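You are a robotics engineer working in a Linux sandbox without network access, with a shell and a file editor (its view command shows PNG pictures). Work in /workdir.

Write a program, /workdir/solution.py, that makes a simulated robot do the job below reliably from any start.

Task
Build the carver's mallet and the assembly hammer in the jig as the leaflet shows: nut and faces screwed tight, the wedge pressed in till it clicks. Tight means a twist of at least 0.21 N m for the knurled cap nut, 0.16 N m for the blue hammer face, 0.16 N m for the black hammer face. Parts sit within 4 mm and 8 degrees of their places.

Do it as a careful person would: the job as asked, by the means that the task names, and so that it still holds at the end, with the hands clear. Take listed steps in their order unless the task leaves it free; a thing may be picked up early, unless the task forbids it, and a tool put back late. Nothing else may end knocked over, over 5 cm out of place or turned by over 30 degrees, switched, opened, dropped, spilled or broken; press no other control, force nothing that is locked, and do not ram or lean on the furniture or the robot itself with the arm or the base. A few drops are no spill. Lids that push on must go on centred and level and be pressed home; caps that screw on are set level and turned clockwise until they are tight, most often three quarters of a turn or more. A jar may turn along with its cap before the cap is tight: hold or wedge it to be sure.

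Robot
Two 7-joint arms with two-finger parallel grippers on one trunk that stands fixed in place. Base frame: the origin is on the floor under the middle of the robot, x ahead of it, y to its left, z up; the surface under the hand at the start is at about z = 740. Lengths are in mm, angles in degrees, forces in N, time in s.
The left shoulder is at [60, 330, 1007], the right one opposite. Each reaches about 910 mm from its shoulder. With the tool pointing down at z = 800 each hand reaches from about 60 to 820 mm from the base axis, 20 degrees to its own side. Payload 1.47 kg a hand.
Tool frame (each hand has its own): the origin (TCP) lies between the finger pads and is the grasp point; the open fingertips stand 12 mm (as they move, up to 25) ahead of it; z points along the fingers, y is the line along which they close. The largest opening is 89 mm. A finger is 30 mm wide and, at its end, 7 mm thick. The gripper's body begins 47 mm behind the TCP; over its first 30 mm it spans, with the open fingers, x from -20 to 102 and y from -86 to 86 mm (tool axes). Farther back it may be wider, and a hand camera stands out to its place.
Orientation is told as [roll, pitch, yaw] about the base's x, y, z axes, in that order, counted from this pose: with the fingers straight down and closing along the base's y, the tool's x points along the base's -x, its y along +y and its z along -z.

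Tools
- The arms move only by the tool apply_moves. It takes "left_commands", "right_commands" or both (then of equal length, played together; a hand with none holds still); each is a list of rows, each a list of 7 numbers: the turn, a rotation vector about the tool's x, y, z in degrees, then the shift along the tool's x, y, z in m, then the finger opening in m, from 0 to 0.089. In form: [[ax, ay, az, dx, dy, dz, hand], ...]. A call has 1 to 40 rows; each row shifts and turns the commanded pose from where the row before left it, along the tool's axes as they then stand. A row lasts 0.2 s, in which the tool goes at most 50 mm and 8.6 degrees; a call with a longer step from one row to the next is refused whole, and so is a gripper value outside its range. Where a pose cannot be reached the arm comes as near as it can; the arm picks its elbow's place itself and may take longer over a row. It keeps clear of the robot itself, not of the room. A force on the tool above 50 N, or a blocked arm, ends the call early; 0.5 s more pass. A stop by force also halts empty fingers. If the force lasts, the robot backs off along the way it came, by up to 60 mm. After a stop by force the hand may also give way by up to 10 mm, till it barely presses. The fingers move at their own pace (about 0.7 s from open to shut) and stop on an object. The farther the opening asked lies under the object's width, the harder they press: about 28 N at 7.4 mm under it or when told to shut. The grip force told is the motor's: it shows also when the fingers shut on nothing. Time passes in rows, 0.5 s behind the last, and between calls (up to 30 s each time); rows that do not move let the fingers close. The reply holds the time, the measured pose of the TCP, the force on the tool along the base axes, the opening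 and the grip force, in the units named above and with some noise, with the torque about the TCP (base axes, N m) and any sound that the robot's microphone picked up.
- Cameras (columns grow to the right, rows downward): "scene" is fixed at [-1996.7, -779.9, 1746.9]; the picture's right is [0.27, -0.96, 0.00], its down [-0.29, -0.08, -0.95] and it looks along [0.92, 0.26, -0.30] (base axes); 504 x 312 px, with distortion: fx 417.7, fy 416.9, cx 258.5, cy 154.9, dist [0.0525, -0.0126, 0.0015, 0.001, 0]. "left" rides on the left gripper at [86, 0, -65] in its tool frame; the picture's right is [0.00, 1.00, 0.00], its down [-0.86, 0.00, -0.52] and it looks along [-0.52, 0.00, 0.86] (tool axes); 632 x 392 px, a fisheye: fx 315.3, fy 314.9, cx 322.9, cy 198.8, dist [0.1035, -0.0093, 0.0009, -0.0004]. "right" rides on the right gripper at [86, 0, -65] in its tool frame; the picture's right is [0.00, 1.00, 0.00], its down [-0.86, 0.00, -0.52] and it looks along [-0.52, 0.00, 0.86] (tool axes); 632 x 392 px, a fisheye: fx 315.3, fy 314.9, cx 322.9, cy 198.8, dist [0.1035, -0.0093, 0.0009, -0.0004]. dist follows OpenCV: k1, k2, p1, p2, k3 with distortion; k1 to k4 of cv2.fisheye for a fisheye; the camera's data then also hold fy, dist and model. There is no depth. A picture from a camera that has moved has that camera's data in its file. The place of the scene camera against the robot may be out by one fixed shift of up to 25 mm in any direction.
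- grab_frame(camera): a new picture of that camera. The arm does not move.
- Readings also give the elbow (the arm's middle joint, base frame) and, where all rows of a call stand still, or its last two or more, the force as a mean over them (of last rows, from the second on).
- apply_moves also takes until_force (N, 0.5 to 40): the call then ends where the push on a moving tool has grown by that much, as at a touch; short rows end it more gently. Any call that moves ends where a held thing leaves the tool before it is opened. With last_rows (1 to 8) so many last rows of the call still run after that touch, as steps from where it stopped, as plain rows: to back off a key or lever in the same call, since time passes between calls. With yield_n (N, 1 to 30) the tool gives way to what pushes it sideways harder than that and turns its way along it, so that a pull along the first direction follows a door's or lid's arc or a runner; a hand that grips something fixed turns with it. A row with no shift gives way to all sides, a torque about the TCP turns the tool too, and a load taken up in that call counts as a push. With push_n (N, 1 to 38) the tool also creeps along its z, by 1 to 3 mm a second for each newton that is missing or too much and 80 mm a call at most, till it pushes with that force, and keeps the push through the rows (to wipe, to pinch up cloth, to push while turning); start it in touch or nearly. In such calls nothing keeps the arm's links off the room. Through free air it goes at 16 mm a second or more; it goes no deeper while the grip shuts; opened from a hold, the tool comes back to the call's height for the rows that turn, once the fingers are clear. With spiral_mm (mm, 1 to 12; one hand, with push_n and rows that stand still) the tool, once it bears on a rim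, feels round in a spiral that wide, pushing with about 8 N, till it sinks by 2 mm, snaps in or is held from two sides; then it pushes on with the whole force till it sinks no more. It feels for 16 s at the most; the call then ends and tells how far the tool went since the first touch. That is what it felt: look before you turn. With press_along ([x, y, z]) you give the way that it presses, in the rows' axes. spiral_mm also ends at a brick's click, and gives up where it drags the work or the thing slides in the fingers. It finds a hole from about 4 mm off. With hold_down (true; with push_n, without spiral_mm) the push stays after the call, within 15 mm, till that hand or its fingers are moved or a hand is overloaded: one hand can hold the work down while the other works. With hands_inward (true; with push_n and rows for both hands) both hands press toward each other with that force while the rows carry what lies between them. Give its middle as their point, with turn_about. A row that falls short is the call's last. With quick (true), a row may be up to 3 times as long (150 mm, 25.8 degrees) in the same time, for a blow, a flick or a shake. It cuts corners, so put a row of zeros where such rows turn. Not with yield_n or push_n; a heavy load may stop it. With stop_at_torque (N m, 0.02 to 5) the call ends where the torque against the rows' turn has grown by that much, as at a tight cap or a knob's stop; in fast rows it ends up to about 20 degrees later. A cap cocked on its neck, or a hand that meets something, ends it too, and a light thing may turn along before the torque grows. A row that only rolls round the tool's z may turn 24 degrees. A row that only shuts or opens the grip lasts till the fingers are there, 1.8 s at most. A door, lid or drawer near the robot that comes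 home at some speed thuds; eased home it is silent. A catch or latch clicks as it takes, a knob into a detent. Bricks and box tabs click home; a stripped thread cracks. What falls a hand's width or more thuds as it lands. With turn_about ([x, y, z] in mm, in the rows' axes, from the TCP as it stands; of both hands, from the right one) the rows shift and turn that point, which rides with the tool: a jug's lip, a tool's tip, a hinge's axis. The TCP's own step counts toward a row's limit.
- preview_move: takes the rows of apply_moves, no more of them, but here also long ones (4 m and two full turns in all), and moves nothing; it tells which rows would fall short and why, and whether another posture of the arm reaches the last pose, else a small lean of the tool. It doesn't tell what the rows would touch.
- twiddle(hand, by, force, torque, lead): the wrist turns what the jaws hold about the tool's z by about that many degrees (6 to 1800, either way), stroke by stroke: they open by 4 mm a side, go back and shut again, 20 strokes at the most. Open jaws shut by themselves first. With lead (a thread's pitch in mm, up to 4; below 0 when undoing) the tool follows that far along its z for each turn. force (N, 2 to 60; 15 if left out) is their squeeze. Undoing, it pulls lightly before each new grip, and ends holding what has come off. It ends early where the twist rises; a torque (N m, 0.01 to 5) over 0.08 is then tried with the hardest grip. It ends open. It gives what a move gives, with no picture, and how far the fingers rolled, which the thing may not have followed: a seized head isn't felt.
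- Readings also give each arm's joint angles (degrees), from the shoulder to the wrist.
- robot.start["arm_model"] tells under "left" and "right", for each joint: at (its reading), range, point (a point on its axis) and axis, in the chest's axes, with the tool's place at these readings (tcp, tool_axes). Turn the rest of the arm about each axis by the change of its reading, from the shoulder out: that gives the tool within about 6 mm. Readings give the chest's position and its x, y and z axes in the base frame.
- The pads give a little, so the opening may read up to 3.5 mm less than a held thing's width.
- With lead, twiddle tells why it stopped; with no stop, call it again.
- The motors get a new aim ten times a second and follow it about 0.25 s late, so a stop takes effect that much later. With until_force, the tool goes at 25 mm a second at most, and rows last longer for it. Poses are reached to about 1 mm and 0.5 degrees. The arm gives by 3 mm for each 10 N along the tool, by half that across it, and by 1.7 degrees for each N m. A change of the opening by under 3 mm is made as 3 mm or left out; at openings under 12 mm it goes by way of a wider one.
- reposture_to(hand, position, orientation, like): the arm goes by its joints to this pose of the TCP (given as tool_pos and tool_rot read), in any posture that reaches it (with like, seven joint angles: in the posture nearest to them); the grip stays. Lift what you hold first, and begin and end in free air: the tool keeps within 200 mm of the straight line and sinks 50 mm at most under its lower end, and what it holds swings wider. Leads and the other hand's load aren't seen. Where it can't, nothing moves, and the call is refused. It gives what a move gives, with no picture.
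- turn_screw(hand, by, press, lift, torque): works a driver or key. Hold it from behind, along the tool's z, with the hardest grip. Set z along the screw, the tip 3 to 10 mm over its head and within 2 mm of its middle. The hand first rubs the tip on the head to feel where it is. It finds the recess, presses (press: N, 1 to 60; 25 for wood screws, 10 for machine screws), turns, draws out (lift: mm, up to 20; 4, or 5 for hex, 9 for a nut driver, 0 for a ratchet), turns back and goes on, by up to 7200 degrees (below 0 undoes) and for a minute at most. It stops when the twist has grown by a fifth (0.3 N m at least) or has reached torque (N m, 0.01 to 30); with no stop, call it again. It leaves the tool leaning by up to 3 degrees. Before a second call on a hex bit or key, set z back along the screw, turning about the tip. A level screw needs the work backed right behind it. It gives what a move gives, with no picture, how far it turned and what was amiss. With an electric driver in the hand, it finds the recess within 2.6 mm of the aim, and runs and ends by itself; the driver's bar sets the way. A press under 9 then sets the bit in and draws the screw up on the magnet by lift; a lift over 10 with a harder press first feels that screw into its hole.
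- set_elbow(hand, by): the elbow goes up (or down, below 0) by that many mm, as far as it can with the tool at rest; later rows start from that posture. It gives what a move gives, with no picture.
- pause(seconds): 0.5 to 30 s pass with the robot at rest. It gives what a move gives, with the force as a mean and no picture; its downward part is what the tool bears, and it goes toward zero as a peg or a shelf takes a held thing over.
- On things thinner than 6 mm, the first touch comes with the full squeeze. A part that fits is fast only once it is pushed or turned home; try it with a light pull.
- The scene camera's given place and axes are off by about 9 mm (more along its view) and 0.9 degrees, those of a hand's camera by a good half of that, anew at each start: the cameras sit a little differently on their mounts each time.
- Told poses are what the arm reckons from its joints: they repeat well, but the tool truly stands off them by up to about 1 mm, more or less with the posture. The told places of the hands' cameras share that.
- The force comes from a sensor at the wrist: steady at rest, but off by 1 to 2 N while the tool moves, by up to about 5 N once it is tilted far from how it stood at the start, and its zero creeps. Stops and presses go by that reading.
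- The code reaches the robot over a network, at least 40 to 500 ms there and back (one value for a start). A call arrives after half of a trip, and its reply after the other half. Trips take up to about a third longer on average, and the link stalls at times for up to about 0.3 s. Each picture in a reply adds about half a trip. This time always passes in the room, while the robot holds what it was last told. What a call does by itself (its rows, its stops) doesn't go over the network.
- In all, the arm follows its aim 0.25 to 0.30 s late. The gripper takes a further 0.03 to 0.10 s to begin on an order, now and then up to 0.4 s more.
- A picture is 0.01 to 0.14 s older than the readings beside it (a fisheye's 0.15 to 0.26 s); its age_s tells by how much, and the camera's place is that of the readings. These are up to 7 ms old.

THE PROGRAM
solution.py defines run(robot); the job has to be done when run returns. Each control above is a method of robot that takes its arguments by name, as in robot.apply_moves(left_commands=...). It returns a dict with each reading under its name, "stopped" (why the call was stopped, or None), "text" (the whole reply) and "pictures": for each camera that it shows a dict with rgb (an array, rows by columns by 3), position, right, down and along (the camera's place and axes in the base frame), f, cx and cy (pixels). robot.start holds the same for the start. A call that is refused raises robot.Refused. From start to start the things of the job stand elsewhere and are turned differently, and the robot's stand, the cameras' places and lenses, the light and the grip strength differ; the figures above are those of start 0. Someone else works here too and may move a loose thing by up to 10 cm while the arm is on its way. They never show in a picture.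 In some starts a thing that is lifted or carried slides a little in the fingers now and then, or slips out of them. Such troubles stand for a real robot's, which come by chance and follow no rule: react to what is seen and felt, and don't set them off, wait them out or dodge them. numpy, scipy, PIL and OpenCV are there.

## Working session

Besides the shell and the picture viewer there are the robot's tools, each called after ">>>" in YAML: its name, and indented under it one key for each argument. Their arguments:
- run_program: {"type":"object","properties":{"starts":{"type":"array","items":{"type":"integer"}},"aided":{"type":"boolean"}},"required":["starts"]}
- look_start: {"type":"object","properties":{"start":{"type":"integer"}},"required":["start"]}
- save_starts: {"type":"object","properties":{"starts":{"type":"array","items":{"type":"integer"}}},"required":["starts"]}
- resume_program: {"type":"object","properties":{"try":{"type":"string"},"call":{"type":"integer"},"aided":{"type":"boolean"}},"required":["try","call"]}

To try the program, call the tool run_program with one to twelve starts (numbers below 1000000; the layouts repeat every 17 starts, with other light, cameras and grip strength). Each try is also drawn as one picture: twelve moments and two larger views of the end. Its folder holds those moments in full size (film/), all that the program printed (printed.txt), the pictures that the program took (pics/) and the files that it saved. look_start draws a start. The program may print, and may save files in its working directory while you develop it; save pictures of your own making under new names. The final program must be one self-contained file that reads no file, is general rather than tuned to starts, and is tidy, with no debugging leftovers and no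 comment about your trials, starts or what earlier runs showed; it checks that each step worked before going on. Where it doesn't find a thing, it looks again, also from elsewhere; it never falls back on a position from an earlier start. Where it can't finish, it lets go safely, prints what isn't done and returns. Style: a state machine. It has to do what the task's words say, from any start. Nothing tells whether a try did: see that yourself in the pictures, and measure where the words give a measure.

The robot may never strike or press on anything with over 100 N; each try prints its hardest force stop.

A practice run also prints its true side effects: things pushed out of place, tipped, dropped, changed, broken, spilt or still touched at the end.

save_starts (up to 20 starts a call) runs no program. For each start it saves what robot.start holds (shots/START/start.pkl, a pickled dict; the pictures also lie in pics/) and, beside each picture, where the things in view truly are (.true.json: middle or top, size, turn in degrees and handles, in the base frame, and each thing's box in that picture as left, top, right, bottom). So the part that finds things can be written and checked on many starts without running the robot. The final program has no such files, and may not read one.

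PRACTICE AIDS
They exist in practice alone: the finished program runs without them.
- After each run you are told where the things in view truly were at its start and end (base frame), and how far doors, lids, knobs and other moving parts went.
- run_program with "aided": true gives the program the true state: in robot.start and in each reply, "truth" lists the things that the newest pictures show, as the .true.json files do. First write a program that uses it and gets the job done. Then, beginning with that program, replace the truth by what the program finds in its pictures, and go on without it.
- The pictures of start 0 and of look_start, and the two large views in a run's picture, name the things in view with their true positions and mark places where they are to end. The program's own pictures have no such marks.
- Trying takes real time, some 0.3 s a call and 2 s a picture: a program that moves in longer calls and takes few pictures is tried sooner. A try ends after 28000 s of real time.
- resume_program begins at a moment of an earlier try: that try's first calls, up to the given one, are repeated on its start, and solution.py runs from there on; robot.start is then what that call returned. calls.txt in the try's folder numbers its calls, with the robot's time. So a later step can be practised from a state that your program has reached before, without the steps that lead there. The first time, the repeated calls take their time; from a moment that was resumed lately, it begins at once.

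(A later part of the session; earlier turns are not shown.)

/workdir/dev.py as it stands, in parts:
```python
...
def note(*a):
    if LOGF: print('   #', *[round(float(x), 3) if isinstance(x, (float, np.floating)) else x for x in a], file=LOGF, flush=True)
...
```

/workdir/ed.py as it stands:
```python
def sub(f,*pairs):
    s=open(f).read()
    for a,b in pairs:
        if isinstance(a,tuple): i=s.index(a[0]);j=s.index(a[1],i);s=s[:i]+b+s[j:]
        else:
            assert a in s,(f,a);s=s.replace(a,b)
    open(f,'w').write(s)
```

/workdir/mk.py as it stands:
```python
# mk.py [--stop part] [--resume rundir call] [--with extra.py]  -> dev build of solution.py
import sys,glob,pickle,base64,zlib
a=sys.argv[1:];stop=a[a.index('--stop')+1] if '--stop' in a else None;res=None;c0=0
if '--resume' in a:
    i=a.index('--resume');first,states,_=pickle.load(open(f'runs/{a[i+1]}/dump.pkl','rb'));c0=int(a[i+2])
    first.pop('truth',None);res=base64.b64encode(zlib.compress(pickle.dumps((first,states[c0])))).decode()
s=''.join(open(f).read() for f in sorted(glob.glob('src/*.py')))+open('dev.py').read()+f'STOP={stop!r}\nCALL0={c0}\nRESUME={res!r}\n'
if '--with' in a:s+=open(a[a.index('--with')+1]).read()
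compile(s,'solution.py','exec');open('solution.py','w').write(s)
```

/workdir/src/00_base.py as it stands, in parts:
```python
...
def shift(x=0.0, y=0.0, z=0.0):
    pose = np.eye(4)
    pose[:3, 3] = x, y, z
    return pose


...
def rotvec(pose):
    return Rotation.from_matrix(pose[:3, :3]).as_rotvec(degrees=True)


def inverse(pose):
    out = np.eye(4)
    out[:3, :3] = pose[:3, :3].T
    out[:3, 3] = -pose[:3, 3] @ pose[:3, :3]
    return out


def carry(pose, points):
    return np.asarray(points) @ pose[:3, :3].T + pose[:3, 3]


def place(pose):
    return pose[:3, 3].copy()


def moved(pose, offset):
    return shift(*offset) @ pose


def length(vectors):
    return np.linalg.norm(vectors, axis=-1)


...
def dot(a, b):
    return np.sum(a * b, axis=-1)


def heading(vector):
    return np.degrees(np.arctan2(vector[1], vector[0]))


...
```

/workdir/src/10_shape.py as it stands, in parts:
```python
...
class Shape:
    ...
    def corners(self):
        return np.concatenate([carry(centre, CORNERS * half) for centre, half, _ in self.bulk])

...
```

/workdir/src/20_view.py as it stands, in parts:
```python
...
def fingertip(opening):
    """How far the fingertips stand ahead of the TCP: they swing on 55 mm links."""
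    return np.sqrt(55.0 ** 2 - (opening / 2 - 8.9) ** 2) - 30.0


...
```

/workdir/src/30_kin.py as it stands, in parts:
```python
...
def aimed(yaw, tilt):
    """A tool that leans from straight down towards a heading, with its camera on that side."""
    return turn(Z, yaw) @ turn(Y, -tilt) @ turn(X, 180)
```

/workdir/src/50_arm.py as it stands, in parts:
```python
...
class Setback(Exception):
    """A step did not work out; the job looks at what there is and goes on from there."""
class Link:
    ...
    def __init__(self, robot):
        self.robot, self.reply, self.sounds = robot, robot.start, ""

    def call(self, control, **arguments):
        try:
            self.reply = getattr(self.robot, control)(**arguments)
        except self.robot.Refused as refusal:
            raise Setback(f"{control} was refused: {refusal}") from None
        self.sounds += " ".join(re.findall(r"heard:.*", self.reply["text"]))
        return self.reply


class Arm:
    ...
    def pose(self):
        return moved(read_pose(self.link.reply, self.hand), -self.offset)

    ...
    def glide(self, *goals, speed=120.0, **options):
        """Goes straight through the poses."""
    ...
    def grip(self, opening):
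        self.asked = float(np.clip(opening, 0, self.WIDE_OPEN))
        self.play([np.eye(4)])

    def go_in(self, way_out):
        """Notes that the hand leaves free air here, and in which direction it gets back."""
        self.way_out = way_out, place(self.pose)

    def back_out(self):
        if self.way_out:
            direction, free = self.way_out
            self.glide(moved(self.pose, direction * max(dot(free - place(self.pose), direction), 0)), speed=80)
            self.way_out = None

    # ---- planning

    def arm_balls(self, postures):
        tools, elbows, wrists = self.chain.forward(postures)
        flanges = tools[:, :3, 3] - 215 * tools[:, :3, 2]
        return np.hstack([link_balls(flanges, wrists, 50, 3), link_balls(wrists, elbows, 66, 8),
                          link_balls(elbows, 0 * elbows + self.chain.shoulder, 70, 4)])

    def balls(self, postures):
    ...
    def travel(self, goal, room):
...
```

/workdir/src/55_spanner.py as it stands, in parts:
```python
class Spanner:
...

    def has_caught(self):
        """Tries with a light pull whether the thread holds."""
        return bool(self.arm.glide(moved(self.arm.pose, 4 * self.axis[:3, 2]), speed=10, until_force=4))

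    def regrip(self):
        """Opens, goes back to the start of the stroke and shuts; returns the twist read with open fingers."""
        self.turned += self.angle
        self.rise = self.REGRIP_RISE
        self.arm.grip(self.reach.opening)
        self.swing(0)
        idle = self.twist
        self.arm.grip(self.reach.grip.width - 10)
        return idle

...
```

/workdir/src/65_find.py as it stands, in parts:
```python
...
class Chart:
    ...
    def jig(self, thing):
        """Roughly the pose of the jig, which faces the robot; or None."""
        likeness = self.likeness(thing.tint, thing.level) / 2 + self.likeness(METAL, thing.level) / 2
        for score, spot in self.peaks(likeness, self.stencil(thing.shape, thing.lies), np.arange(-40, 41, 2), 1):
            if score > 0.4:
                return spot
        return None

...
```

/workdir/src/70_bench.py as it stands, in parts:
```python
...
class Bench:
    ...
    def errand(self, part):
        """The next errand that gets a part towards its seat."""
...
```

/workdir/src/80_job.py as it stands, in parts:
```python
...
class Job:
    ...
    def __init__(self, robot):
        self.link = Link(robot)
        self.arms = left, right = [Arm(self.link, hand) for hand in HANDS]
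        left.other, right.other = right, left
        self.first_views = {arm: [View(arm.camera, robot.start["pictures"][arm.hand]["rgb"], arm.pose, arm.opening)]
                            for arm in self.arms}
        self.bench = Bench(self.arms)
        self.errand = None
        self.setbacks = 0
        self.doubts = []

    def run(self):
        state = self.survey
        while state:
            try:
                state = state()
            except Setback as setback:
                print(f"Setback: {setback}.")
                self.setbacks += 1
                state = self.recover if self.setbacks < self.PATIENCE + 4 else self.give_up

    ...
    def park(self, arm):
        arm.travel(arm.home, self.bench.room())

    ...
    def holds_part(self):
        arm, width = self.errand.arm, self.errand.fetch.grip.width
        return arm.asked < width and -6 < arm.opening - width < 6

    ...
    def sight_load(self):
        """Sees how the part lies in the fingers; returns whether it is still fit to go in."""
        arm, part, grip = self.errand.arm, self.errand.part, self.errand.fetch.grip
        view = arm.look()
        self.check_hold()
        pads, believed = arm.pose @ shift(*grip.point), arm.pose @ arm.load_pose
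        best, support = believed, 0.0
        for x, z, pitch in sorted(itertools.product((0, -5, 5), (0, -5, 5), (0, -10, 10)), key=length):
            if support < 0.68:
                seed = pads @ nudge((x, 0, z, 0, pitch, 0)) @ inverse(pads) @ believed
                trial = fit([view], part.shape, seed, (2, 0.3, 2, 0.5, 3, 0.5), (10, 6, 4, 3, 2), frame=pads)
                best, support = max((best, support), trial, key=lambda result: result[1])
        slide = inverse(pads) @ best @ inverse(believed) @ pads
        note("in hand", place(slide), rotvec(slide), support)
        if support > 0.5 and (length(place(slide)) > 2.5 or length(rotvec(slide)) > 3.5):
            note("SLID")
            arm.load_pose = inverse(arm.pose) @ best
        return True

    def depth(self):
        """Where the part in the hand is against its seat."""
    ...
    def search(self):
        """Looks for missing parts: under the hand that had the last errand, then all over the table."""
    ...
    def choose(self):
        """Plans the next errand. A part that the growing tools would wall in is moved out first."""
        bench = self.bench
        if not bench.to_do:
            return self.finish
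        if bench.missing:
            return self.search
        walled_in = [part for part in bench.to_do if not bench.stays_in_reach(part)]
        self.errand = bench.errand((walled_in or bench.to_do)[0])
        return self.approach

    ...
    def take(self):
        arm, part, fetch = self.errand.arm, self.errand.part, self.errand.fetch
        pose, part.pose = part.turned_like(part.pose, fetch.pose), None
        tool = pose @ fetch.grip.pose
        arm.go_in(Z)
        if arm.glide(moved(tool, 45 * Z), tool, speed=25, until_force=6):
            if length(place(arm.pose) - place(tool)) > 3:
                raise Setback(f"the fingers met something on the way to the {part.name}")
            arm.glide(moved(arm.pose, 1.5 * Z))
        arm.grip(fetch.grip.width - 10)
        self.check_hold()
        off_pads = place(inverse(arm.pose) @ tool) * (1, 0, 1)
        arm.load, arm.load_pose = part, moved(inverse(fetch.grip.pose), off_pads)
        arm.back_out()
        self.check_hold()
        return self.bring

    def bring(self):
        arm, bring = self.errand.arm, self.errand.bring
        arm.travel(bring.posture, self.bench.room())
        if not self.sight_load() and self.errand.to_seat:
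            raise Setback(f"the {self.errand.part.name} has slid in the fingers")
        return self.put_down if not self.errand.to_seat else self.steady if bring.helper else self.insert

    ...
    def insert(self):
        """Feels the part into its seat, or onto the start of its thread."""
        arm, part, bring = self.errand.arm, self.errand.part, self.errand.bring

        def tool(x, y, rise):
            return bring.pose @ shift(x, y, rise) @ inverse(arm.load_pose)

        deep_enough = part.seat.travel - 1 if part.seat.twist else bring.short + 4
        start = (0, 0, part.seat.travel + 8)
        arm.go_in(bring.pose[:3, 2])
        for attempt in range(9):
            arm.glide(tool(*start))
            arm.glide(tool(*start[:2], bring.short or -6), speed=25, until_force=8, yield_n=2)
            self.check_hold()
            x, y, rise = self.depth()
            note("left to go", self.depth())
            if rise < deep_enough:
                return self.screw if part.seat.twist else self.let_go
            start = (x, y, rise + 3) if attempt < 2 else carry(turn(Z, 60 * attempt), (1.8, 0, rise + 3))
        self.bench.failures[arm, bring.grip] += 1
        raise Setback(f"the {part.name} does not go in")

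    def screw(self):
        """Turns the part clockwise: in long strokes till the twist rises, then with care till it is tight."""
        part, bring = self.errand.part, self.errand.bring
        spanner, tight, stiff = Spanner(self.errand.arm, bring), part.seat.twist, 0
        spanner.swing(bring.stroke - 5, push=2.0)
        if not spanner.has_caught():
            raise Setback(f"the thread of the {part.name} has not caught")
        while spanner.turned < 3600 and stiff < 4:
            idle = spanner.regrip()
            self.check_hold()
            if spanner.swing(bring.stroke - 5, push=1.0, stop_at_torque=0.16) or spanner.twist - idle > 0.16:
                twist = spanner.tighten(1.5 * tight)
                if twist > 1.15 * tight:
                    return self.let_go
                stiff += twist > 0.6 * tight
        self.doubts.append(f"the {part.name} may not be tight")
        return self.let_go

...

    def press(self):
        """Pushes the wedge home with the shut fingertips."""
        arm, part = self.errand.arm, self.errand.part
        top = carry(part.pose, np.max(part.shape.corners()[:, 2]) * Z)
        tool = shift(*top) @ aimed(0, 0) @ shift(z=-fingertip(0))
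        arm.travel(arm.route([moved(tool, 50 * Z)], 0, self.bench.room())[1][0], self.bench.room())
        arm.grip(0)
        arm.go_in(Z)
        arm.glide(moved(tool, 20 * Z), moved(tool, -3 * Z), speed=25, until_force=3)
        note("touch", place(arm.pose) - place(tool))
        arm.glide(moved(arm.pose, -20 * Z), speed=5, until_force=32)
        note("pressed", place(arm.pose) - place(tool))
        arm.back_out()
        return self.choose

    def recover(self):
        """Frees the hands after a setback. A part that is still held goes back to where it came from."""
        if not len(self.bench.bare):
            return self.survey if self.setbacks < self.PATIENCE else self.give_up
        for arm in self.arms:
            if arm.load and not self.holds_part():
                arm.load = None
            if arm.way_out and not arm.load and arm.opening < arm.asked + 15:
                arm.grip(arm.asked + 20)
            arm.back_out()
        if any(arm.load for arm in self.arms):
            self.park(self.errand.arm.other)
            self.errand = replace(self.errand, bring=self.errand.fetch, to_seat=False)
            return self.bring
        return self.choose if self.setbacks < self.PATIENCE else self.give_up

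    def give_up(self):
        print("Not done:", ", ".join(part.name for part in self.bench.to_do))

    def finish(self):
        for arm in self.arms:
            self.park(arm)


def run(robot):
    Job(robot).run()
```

View /workdir/v/a.png

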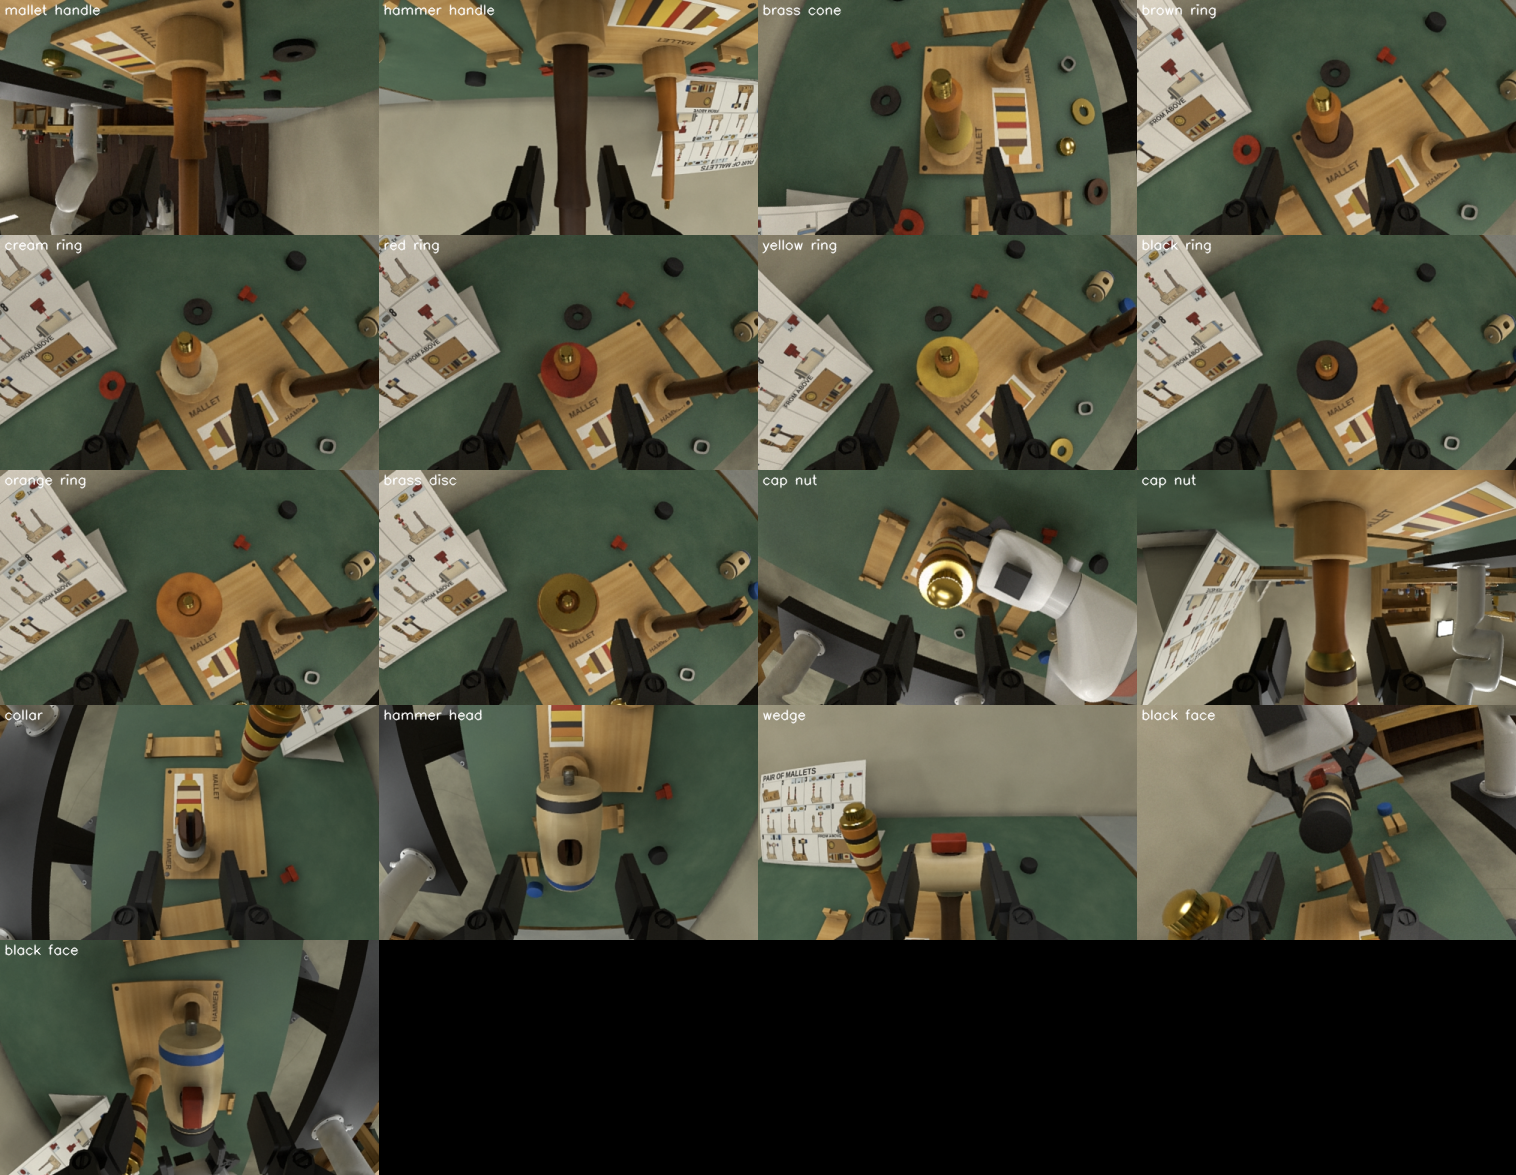

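```bash
cd /workdir && cat > e1.py <<'EOF'
from ed import sub
sub('src/55_spanner.py',
(("    def has_caught","    def regrip"),'''    def has_caught(self):
        """Tries with a light pull whether the thread holds."""
        return bool(self.arm.glide(moved(self.arm.pose, 12 * self.axis[:3, 2]), speed=10, until_force=5))

'''))
sub('src/50_arm.py',
(("    def back_out","    # ---- planning"),'''    def back_out(self, **options):
        """Gets back to free air; returns why it could not, or None."""
        if self.way_out:
            direction, free = self.way_out
            goal = moved(self.pose, direction * max(dot(free - place(self.pose), direction), 0))
            if stopped := self.glide(goal, speed=80, **options):
                return stopped
        self.way_out = None
        return None

'''),
('''        self.robot, self.reply, self.sounds = robot, robot.start, ""
''','''        self.robot, self.reply, self.sounds = robot, robot.start, []
'''),
('''self.sounds += " ".join(re.findall(r"heard:.*", self.reply["text"]))''','''self.sounds += re.findall(r"heard:(.*)", self.reply["text"])'''))
sub('src/80_job.py',
("""            except Setback as setback:
""","""            except (Setback, ValueError) as setback:
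"""),
("self.PATIENCE + 4 else self.give_up","self.PATIENCE + 3 else self.report"),
("""        self.setbacks = 0
        self.doubts = []
""","""        self.setbacks = 0
        self.faults = []
"""),
("""        if not bench.to_do:
            return self.finish
""","""        if not bench.to_do or self.setbacks >= self.PATIENCE:
            return self.finish
"""),
("""        \"\"\"Sees how the part lies in the fingers; returns whether it is still fit to go in.\"\"\"""","""        \"\"\"Sees how the part lies in the fingers; returns whether that is near enough to how it was taken.\"\"\""""),
("""            arm.load_pose = inverse(arm.pose) @ best
        return True
""","""            arm.load_pose = inverse(arm.pose) @ best
            return length(place(slide)) < 8 and length(rotvec(slide)) < 8
        return True
"""),
("""        arm.back_out()
        return self.choose if self.setbacks < self.PATIENCE else self.give_up
""","""        arm.back_out()
        return self.choose
"""),
("""        self.bench.failures[arm, bring.grip] += 1
""",""),
("""        self.doubts.append(f"the {part.name} may not be tight")""","""        self.faults.append(f"the {part.name} is not tight")"""),
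(("    def press(self)","\n\ndef run(robot)"),'''    def press(self):
        """Pushes the wedge with the shut fingertips till it clicks."""
        arm, part, room = self.errand.arm, self.errand.part, self.bench.room()
        top = carry(part.pose, np.max(part.shape.corners()[:, 2]) * Z)
        tool = shift(*top) @ aimed(heading(self.bench.jig.pose[:3, 0]), 0) @ shift(z=-fingertip(0))
        self.faults.append(f"the {part.name} has not clicked")
        route = arm.route([moved(tool, 50 * Z)], 0, room)
        if not route:
            raise Setback(f"the fingers do not get onto the {part.name}")
        arm.travel(route[1][0], room)
        arm.grip(0)
        arm.go_in(Z)
        self.link.sounds.clear()
        for force in (32, 40, 40):
            arm.glide(moved(tool, 20 * Z), moved(tool, -3 * Z), speed=25, until_force=3)
            note("touch", place(arm.pose) - place(tool))
            arm.glide(moved(arm.pose, -20 * Z), speed=5, until_force=force)
            note("pressed", place(arm.pose) - place(tool))
            if any(re.search("click|snap", sound) for sound in self.link.sounds):
                self.faults.pop()
                break
        arm.back_out()
        return self.choose

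    def recover(self):
        """Frees the hands after a setback. A part that is still held goes back to where it came from."""
        if not len(self.bench.bare):
            return self.survey if self.setbacks < self.PATIENCE else self.finish
        if not self.errand:
            return self.choose
        carrier = self.errand.arm
        self.bench.failures[carrier, self.errand.fetch.grip] += 1
        if not self.holds_part() or carrier.back_out(until_force=10):
            carrier.load = None
        for arm in (carrier, carrier.other):
            if arm.way_out and arm.opening > arm.asked + 3:
                arm.grip(arm.opening + 10)
            arm.back_out()
        if not carrier.load:
            return self.choose
        self.park(carrier.other)
        self.errand = replace(self.errand, bring=self.errand.fetch, to_seat=False)
        return self.bring

    def finish(self):
        for arm in self.arms:
            self.park(arm)
        return self.report

    def report(self):
        """Sets down what a hand still holds, and tells what is not done."""
        for arm in self.arms:
            if arm.load:
                arm.load = None
                arm.glide(moved(arm.pose, (self.bench.table - arm.pose[2, 3]) * Z), until_force=4)
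                arm.grip(arm.opening + 10)
                arm.glide(moved(arm.pose, 60 * Z), until_force=10)
        faults = self.faults + [f"the {part.name} is not in its place" for part in self.bench.to_do]
        print(f"Not done: {'; '.join(faults)}." if faults else "Both tools are built.")
'''))
EOF
python3 e1.py; python3 mk.py
```

```text
(no output)
```

>>> run_program:
  starts: [46,47,48,49]
  aided: true

```text
start 46: the program ran to its end; ended at 1882 s after 970 calls; force stops 0; side effects: none; picture: runs/021_start46/film.png
truly, at the start (base frame, mm): round mallet handle middle [572.0, 75.0, 770.0], turned -79.0 degrees; brass cone middle [750.0, 44.0, 747.0], turned -8.0 degrees; brown head ring middle [613.0, 366.0, 746.0], turned -122.0 degrees; cream head ring middle [790.0, -33.0, 749.0], turned 3.0 degrees; red head ring middle [573.0, 268.0, 745.0], turned -94.0 degrees; yellow head ring middle [597.0, 169.0, 749.0], turned -178.0 degrees; black head ring middle [660.0, 252.0, 745.0], turned -21.0 degrees; orange head ring middle [748.0, 296.0, 748.0], turned 165.0 degrees; brass disc middle [449.0, -81.0, 744.0], turned -36.0 degrees; oval hammer handle middle [604.0, -262.0, 767.0], turned -92.0 degrees; oval steel collar middle [741.0, -461.0, 746.0], turned 7.0 degrees; banded hammer head middle [587.0, -390.0, 762.0], turned 38.0 degrees; knurled cap nut middle [428.0, 186.0, 750.0], turned 52.0 degrees; red wedge middle [787.0, -330.0, 747.0], turned 96.0 degrees; blue hammer face middle [498.0, -524.0, 752.0], turned 173.0 degrees; black hammer face middle [675.0, -359.0, 752.0], turned -88.0 degrees
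truly, at the end (base frame, mm): round mallet handle middle [670.0, -29.0, 869.0], turned -82.0 degrees; brown head ring middle [670.0, -30.0, 890.0], turned 180.0 degrees; cream head ring middle [670.0, -30.0, 905.0], turned 4.0 degrees; red head ring middle [670.0, -30.0, 919.0], turned -109.0 degrees; yellow head ring middle [669.0, -29.0, 933.0], turned 153.0 degrees; black head ring middle [670.0, -29.0, 947.0], turned -66.0 degrees; orange head ring middle [670.0, -29.0, 960.0], turned 120.0 degrees; brass disc middle [670.0, -29.0, 972.0], turned -35.0 degrees; oval hammer handle middle [575.0, -170.0, 870.0], turned -91.0 degrees; oval steel collar middle [575.0, -169.0, 938.0], turned 90.0 degrees; banded hammer head middle [575.0, -169.0, 966.0], turned 6.0 degrees; red wedge middle [575.0, -169.0, 987.0], turned 88.0 degrees; blue hammer face middle [576.0, -226.0, 966.0], turned -179.0 degrees; black hammer face middle [574.0, -113.0, 966.0], turned -179.0 degrees; slotted block middle [470.0, -400.0, 752.0], turned -90.0 degrees
Setback: the fingers do not get onto the wedge.
Not done: the wedge has not clicked.

start 47: the program ran to its end; ended at 1440 s after 826 calls; force stops 0; side effects: none; picture: runs/021_start47/film.png
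truly, at the start (base frame, mm): round mallet handle middle [523.0, 230.0, 770.0], turned -91.0 degrees; brass cone middle [391.0, 81.0, 747.0], turned 104.0 degrees; brown head ring middle [708.0, 319.0, 746.0], turned -107.0 degrees; cream head ring middle [761.0, -43.0, 749.0], turned -152.0 degrees; red head ring middle [598.0, 325.0, 745.0], turned 176.0 degrees; yellow head ring middle [465.0, 453.0, 749.0], turned -63.0 degrees; black head ring middle [618.0, 446.0, 745.0], turned -83.0 degrees; orange head ring middle [371.0, 537.0, 748.0], turned -169.0 degrees; brass disc middle [456.0, 313.0, 744.0], turned 37.0 degrees; oval hammer handle middle [499.0, -131.0, 767.0], turned -96.0 degrees; oval steel collar middle [393.0, 156.0, 746.0], turned -44.0 degrees; banded hammer head middle [511.0, -259.0, 762.0], turned 13.0 degrees; knurled cap nut middle [402.0, -30.0, 750.0], turned 127.0 degrees; red wedge middle [589.0, -232.0, 747.0], turned -3.0 degrees; blue hammer face middle [586.0, -323.0, 752.0], turned -6.0 degrees; black hammer face middle [726.0, -198.0, 752.0], turned -75.0 degrees
truly, at the end (base frame, mm): round mallet handle middle [620.0, 120.0, 869.0], turned 152.0 degrees; brass cone middle [620.0, 120.0, 877.0], turned 155.0 degrees; brown head ring middle [620.0, 120.0, 890.0], turned 160.0 degrees; cream head ring middle [620.0, 121.0, 905.0], turned -155.0 degrees; red head ring middle [620.0, 120.0, 919.0], turned 172.0 degrees; yellow head ring middle [620.0, 120.0, 933.0], turned -51.0 degrees; black head ring middle [620.0, 120.0, 947.0], turned -117.0 degrees; orange head ring middle [620.0, 120.0, 960.0], turned -158.0 degrees; brass disc middle [620.0, 120.0, 972.0], turned 78.0 degrees; oval hammer handle middle [525.0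, -20.0, 870.0], turned -88.0 degrees; oval steel collar middle [525.0, -20.0, 938.0], turned 90.0 degrees; banded hammer head middle [525.0, -20.0, 966.0], turned 69.0 degrees; knurled cap nut middle [620.0, 120.0, 986.0], turned -147.0 degrees; red wedge middle [525.0, -20.0, 986.0], turned 94.0 degrees; blue hammer face middle [527.0, -81.0, 966.0], turned -178.0 degrees; black hammer face middle [523.0, 36.0, 966.0], turned -178.0 degrees
Setback: the brass cone is not in the fingers.
Both tools are built.

start 48: the program ran to its end; ended at 1786 s after 965 calls; force stops 0; side effects: none; picture: runs/021_start48/film.png
truly, at the start (base frame, mm): round mallet handle middle [547.0, 138.0, 770.0], turned -91.0 degrees; brass cone middle [617.0, 316.0, 747.0], turned 72.0 degrees; brown head ring middle [694.0, 257.0, 746.0], turned -65.0 degrees; cream head ring middle [388.0, 362.0, 749.0], turned -64.0 degrees; red head ring middle [489.0, 270.0, 745.0], turned -80.0 degrees; yellow head ring middle [715.0, 117.0, 749.0], turned -6.0 degrees; black head ring middle [616.0, 234.0, 745.0], turned -178.0 degrees; orange head ring middle [726.0, -101.0, 748.0], turned -105.0 degrees; brass disc middle [396.0, 21.0, 744.0], turned 175.0 degrees; oval hammer handle middle [484.0, -244.0, 767.0], turned -91.0 degrees; oval steel collar middle [377.0, 257.0, 746.0], turned 99.0 degrees; banded hammer head middle [510.0, -408.0, 762.0], turned 39.0 degrees; knurled cap nut middle [529.0, 203.0, 750.0], turned 92.0 degrees; red wedge middle [594.0, -379.0, 747.0], turned -109.0 degrees; blue hammer face middle [676.0, -247.0, 752.0], turned 82.0 degrees; black hammer face middle [712.0, -330.0, 752.0], turned -61.0 degrees
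truly, at the end (base frame, mm): round mallet handle middle [620.0, 21.0, 869.0], turned 154.0 degrees; brass cone middle [620.0, 20.0, 877.0], turned 50.0 degrees; brown head ring middle [620.0, 20.0, 890.0], turned -102.0 degrees; cream head ring middle [620.0, 21.0, 905.0], turned -176.0 degrees; red head ring middle [620.0, 21.0, 919.0], turned -58.0 degrees; yellow head ring middle [620.0, 20.0, 933.0], turned -29.0 degrees; black head ring middle [621.0, 21.0, 947.0], turned 159.0 degrees; orange head ring middle [620.0, 21.0, 960.0], turned -113.0 degrees; brass disc middle [621.0, 20.0, 972.0], turned 137.0 degrees; oval hammer handle middle [525.0, -120.0, 870.0], turned -91.0 degrees; oval steel collar middle [525.0, -119.0, 938.0], turned -92.0 degrees; banded hammer head middle [525.0, -119.0, 966.0], turned -178.0 degrees; knurled cap nut middle [620.0, 21.0, 986.0], turned -160.0 degrees; red wedge middle [525.0, -120.0, 986.0], turned 90.0 degrees; blue hammer face middle [527.0, -176.0, 966.0], turned -178.0 degrees; black hammer face middle [524.0, -63.0, 966.0], turned 1.0 degrees
Both tools are built.

start 49: the program ran to its end; ended at 1544 s after 876 calls; force stops 0; side effects: none; picture: runs/021_start49/film.png
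truly, at the start (base frame, mm): round mallet handle middle [535.0, 174.0, 770.0], turned -93.0 degrees; brass cone middle [712.0, 318.0, 747.0], turned 144.0 degrees; brown head ring middle [616.0, 366.0, 746.0], turned 108.0 degrees; cream head ring middle [705.0, 219.0, 749.0], turned 31.0 degrees; red head ring middle [601.0, 279.0, 745.0], turned -17.0 degrees; yellow head ring middle [699.0, 60.0, 749.0], turned 138.0 degrees; black head ring middle [514.0, 277.0, 745.0], turned 116.0 degrees; orange head ring middle [403.0, 293.0, 748.0], turned 132.0 degrees; brass disc middle [363.0, 147.0, 744.0], turned -28.0 degrees; oval hammer handle middle [554.0, -200.0, 767.0], turned -83.0 degrees; oval steel collar middle [389.0, 63.0, 746.0], turned -98.0 degrees; banded hammer head middle [517.0, -340.0, 762.0], turned 8.0 degrees; knurled cap nut middle [422.0, -67.0, 750.0], turned 135.0 degrees; red wedge middle [340.0, -281.0, 747.0], turned 64.0 degrees; blue hammer face middle [736.0, -260.0, 752.0], turned -179.0 degrees; black hammer face middle [595.0, -302.0, 752.0], turned -115.0 degrees
truly, at the end (base frame, mm): round mallet handle middle [620.0, 70.0, 869.0], turned 134.0 degrees; brass cone middle [619.0, 71.0, 877.0], turned 33.0 degrees; brown head ring middle [620.0, 70.0, 890.0], turned 41.0 degrees; cream head ring middle [619.0, 70.0, 905.0], turned -5.0 degrees; red head ring middle [620.0, 70.0, 919.0], turned -84.0 degrees; yellow head ring middle [620.0, 70.0, 933.0], turned 56.0 degrees; black head ring middle [620.0, 70.0, 947.0], turned 109.0 degrees; orange head ring middle [620.0, 70.0, 960.0], turned 156.0 degrees; brass disc middle [620.0, 70.0, 972.0], turned -110.0 degrees; oval hammer handle middle [525.0, -69.0, 870.0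], turned -89.0 degrees; oval steel collar middle [526.0, -70.0, 938.0], turned -90.0 degrees; banded hammer head middle [526.0, -69.0, 966.0], turned 179.0 degrees; knurled cap nut middle [620.0, 70.0, 986.0], turned -152.0 degrees; red wedge middle [526.0, -69.0, 986.0], turned 92.0 degrees; blue hammer face middle [526.0, -125.0, 966.0], turned -179.0 degrees; black hammer face middle [525.0, -13.0, 966.0], turned -179.0 degrees
Setback: the collar is not in the fingers.
Both tools are built.
```

```bash
cd /workdir
for s in 46 47 48 49; do echo "--- $s"; grep -E "twists|SETBACK|SLID|lean|touch|pressed|heard|REFUSED|^== (screw|steady)" runs/021_start$s/log.txt | sed -E 's/ +/ /g' | cut -c1-200 | head -40; done
```

```text
--- 46
 # SLID
 # SLID
== steady cap nut left tilt 25 after call 302 cpu 23
== screw cap nut left tilt 25 after call 315 cpu 23
 # twists [0.02 0.04 0.04 0.04 0.05 0.04 0.04 0.04 0.04] 0.0 0.02 turned 507.895
 # twists [0.02 0.02 0.03 0.05 0.03 0.04 0.05 0.05 0.04] -0.009 0.04 turned 588.341
 # twists [0.07 0.06 0.04 0.05 0.04 0.05 0.05 0.05 0.03] 0.03 0.02 turned 1438.378
 # twists [0.03 0.03 0.05 0.05 0.03 0.05 0.04 0.03 0.06] -0.01 0.04 turned 2044.787
 # twists [0.04 0.05 0.05 0.07 0.07 0.03 0.05 0.09 0.08] 0.03 0.021 turned 2090.365
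 # twists [0.31 0.19 0.3 0.24 0.21 0.28 0.3 0.14 0.2 ] 0.01 0.01 turned 2249.754
 # SLID
 # SLID
 # SETBACK the fingers do not get onto the wedge
== steady black face left tilt 0 after call 620 cpu 29
 # lean [0.3 0.45 0.73] [-0.08 0.08 -0.18] 0.698
== screw black face left tilt 0 after call 633 cpu 29
 # twists [0.03 0.03 0.04 0.03 0.03 0.03 0.04 0.03 0. ] 0.001 -0.0 turned 361.184
 # twists [ 0.02 0.03 0.02 0.04 0.01 0.01 -0.04 0.03 0.02] 0.0 -0.01 turned 639.471
 # twists [0.03 0.03 0.02 0.04 0.02 0.03 0.03 0.04 0.04] -0.01 -0.001 turned 808.233
 # twists [0.03 0.02 0.03 0.02 0.02 0.02 0.04 0.02 0.03] 0.0 0.0 turned 984.793
 # twists [-0.02 0.04 0.03 0.03 0.03 0.03 0.03 0.04 0.03] -0.0 0.001 turned 1032.335
 # twists [0.01 0.03 0.02 0.03 0.04 0.03 0.03 0. 0.03] 0.0 -0.001 turned 1107.676
 # twists [0.02 0.03 0.04 0.04 0.03 0.03 0.1 0.16 0.21] 0.001 0.0 turned 1385.158
== steady blue face right tilt 0 after call 805 cpu 31
 # lean [1.31 6.45 0.18] [-1.73 0.34 -0.32] 0.389
== screw blue face right tilt 0 after call 819 cpu 32
 # twists [0.04 0.04 0.04 0.04 0.04 0.04 0.03 0.04 0.02] 0.011 0.009 turned 710.613
 # twists [0.04 0.05 0.05 0.05 0.03 0.04 0.05 0.04 0.04] 0.011 0.011 turned 757.471
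 # twists [0.05 0.03 0.03 0.04 0.03 0.04 0.04 0.04 0.05] 0.011 0.019 turned 805.129
 # twists [0.04 0.06 0.05 0.05 0.03 0.06 0.05 0.02 0.03] 0.001 0.01 turned 999.686
 # twists [0.03 0.05 0.04 0.04 0.05 0.01 0.04 0.05 0.04] 0.01 0.019 turned 1050.045
 # twists [0.04 0.05 0.05 0.05 0.06 0.02 0.06 0.05 0.06] 0.01 0.019 turned 1100.109
 # twists [0.05 0.04 0.04 0.03 0.08 0.13 0.17 0.25 0.31] 0.01 0.01 turned 1457.777
--- 47
 # SETBACK the brass cone is not in the fingers
== steady cap nut left tilt 0 after call 334 cpu 29
== screw cap nut left tilt 0 after call 347 cpu 29
 # twists [ 0.02 0.01 0.01 -0.01 0.01 0.01 0.03 0.01 0.01] -0.02 -0.01 turned 585.988
 # twists [ 0. -0. 0.01 -0. 0.01 0. 0.01 0.01 -0. ] -0.02 -0.02 turned 1342.197
 # twists [ 0.01 -0.01 -0.01 0.02 0.01 0.02 0.02 0.02 0.01] -0.02 -0.01 turned 1393.14
 # twists [0.23 0.33] -0.02 -0.02 turned 2217.95
 # SLID
 # touch [ 0.72 -0.37 1.72]
512 958.2 apply r 21 {'until_force': 32} [527.1, -18.7, 1026.9] F [-0.7, -0.7, 25.7] M [-0.11, 0.12, 0.02] o 0.0 22.0 q [36 16 -2 88 1 75 33] heard: snap
 # pressed [2.72 1.33 0.52]
== steady black face left tilt 0 after call 549 cpu 34
 # lean [0.07 0.36 0.74] [-0.01 0.02 0.09] 0.655
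== screw black face left tilt 0 after call 564 cpu 34
 # twists [-0.01 0.01 0.02 -0.01 -0.04 0.01 0.01 0.01 0.01] -0.019 -0.02 turned 135.373
 # twists [0.01 0. 0.01 0.02 0. 0. 0.01 0.01 0.01] -0.019 -0.02 turned 222.245
 # twists [ 0.01 -0. 0.02 0. 0.01 0.02 -0.02 0.01 0. ] -0.019 -0.02 turned 350.104
 # twists [0.02 0. 0.01 0.03 0.01 0.02 0.02 0.02 0.02] -0.009 -0.01 turned 720.524
 # twists [-0.01 0.02 0. -0. -0. 0.01 0. 0.01 0.02] -0.02 -0.009 turned 780.396
 # twists [-0. 0.01 0.02 0.02 0.01 0.01 -0.02 0.01 0.01] -0.019 -0.02 turned 827.069
 # twists [ 0.01 0.02 -0. 0.02 0.01 0.01 0.01 0.02 0.02] -0.019 -0.018 turned 1130.401
 # twists [0.63] -0.019 -0.019 turned 1474.734
== steady blue face right tilt 0 after call 760 cpu 36
 # lean [ 0.49 5.31 -1.02] [-1.36 0.13 -0.02] 0.389
== screw blue face right tilt 0 after call 776 cpu 36
 # twists [0.05 0.06 0.06 0.06 0.07 0.07 0.07 0.08 0.08] 0.01 0.019 turned 195.328
809 1414.2 apply r 1 [525.9, -94.2, 968.1] F [-5.5, -2.4, 15.6] M [-0.31, -0.2, 0.22] o 44.5 27.5 heard: pop
811 1417.1 apply r 1 [525.5, -93.5, 969.9] F [0.0, -0.1, -0.6] M [0.06, -0.02, 0.01] o 56.0 0.1 heard: snap
 # twists [0.03 0.06 0.1 0.13 0.17 0.18 0.22 0.27] 0.019 0.02 turned 240.161
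--- 48
== steady cap nut left tilt 0 after call 329 cpu 24
== screw cap nut left tilt 0 after call 342 cpu 24
 # twists [0.01 0.01 0.03 0.02 0.02 0.03 0.03 0.02 0.02] 0.0 0.0 turned 498.378
 # twists [0.03 0.03 0.02 0.04 0.03 0.01 0.02 0.04 0.04] -0.0 -0.0 turned 566.096
 # twists [0.02 0.03 0.03 0.03 0.03 0.04 0.03 0.01 0.03] -0.0 -0.0 turned 1005.932
 # twists [0.03 0.03 0.03 0.03 0.03 0.03 0.03 0.03 0.03] -0.0 0.0 turned 1471.267
 # twists [0.01 0.03 0.03 0.02 0. 0.03 0.02 0.01 0.03] 0.0 -0.0 turned 1733.244
 # twists [0.22 0.24 0.27 0.21 0.17 0.26 0.27 0.23 0.16] 0.0 0.0 turned 2168.424
 # touch [1.19 0.59 1.32]
559 1085.7 apply r 20 {'until_force': 32} [528.9, -118.4, 1027.0] F [-0.8, -0.1, 25.4] M [-0.05, 0.2, 0.0] o 0.0 22.2 q [ 18 6 6 100 -1 73 24] heard: snap
 # pressed [ 3.69 2.09 -0.18]
== steady black face left tilt 0 after call 596 cpu 29
 # lean [ 0.35 -0.12 0.54] [0.09 0.09 0.13] 0.732
== screw black face left tilt 0 after call 613 cpu 29
 # twists [ 0.01 0.03 0.04 0.03 0.04 0.02 0.04 0.01 -0. ] 0.007 -0.002 turned 165.105
 # twists [0.03 0.04 0.03 0.03 0.04 0.04 0.04 0.04 0.04] -0.001 0.007 turned 228.107
 # twists [0.02 0.04 0.05 0.03 0.04 0.03 0.04 0.03 0.05] -0.003 0.009 turned 413.411
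 # twists [0.05 0.05 0.05 0.04 0.04 0.05 0.04 0.04 0.03] -0.0 0.016 turned 697.418
 # twists [ 0.03 0.04 0.04 0.03 0.03 0.03 0.01 0.03 -0.01] 0.006 0.008 turned 814.123
 # twists [0.04 0.03 0.03 0.04 0.03 0.03 0.05 0.03 0.04] 0.007 0.008 turned 977.428
 # twists [0.05 0.04 0.05 0.03 0.02 0.02 0.03 0.05 0.05] 0.007 0.008 turned 1026.43
 # twists [0.04 0.03 0.03 0.03 0.05 0.03 0.05 0.03 0.02] 0.006 0.009 turned 1342.436
 # twists [0.04 0.05 0.09 0.16 0.2 0.28] 0.007 0.01 turned 1402.438
== steady blue face right tilt 0 after call 816 cpu 32
 # lean [ 3.05 7.82 -0.72] [-2.1 0.74 -5.18] 0.33
== screw blue face right tilt 0 after call 833 cpu 32
 # twists [-0.01 -0.01 -0. 0. -0.02 -0.01 0.01 0.01 -0. ] -0.04 -0.03 turned 195.598
 # twists [-0.01 -0.02 0.01 0.01 0.01 -0. 0.02 0. 0.01] -0.02 -0.04 turned 630.394
 # twists [ 0. -0.01 -0.02 -0. -0. 0.02 0.03 0.02 0.01] -0.03 -0.02 turned 843.892
 # twists [-0.01 0.01 0. 0.01 0. 0.02 0.01 0.01 0.02] -0.03 -0.02 turned 896.489
 # twists [ 0.01 0.01 -0.01 -0.03 0.02 -0. -0. -0.03 0.01] -0.03 -0.03 turned 1391.985
 # twists [-0.02 -0.03 0.01 0.06 0.09 0.19 0.23] -0.04 -0.03 turned 1446.182
--- 49
== steady cap nut left tilt 0 after call 344 cpu 30
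== screw cap nut left tilt 0 after call 356 cpu 30
 # twists [0.03 0.02 0.02 0.01 0.03 0.03 0.03 0.03 0.03] -0.01 0.0 turned 976.555
 # twists [0.09 0.18 0.23 0.21 0.12 0.2 0.18 0.13 0.2 ] -0.0 0.0 turned 2191.704
 # twists [0.15 0.18 0.1 0.22 0.21 0.13 0.16 0.18 0.17] -0.0 -0.0 turned 2237.988
 # twists [0.15 0.22 0.23 0.09 0.19 0.2 0.11 0.21 0.25] -0.01 0.0 turned 2477.872
 # SETBACK the collar is not in the fingers
 # touch [-0.05 0.26 1.12]
567 1005.8 apply r 21 {'until_force': 32} [527.2, -67.9, 1027.1] F [-1.1, -0.1, 25.9] M [-0.09, 0.11, -0.02] o 0.0 22.1 q [27 10 2 95 0 74 29] heard: snap
 # pressed [2.55 1.66 0.02]
== steady black face left tilt 0 after call 607 cpu 35
 # lean [ 0.5 -0.33 0.87] [ 0.15 0.13 -0.38] 0.675
== screw black face left tilt 0 after call 620 cpu 36
 # twists [0.03 0.01 0.01 0.03 0.02 0.02 0.02 0.01 0.01] -0.01 -0.01 turned 344.916
 # twists [0.01 0.02 0.01 0.02 0.02 0.02 0.02 0.03 0.02] -0.01 -0.01 turned 421.175
 # twists [ 0. 0.02 0.02 0. -0.02 0.01 0.02 0.02 -0.04] -0.01 -0.01 turned 592.513
 # twists [ 0.02 -0. 0. 0.01 0. 0.01 -0.01 0.01 0. ] -0.01 -0.02 turned 759.65
 # twists [0.16 0.21 0.28] -0.02 -0.02 turned 1420.204
== steady blue face right tilt 0 after call 762 cpu 37
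 # lean [ 2.82 10.78 1.2 ] [-2.91 0.72 -0.72] 0.621
== screw blue face right tilt 0 after call 778 cpu 38
 # twists [0.02 0.03 0.01 0.01 0.03 0.02 0.02 0.01 0.03] -0.0 -0.012 turned 620.481
 # twists [0.01 0.02 0.02 0.04 0.01 0.03 0.01 0.01 0.02] -0.01 -0.001 turned 867.344
 # twists [0.03 0.03 0.02 0.03 0.03 0.03 0.03 0.01 0.03] 0.01 -0.001 turned 935.486
 # twists [0.12 0.22 0.26] -0.011 -0.001 turned 1418.671
```

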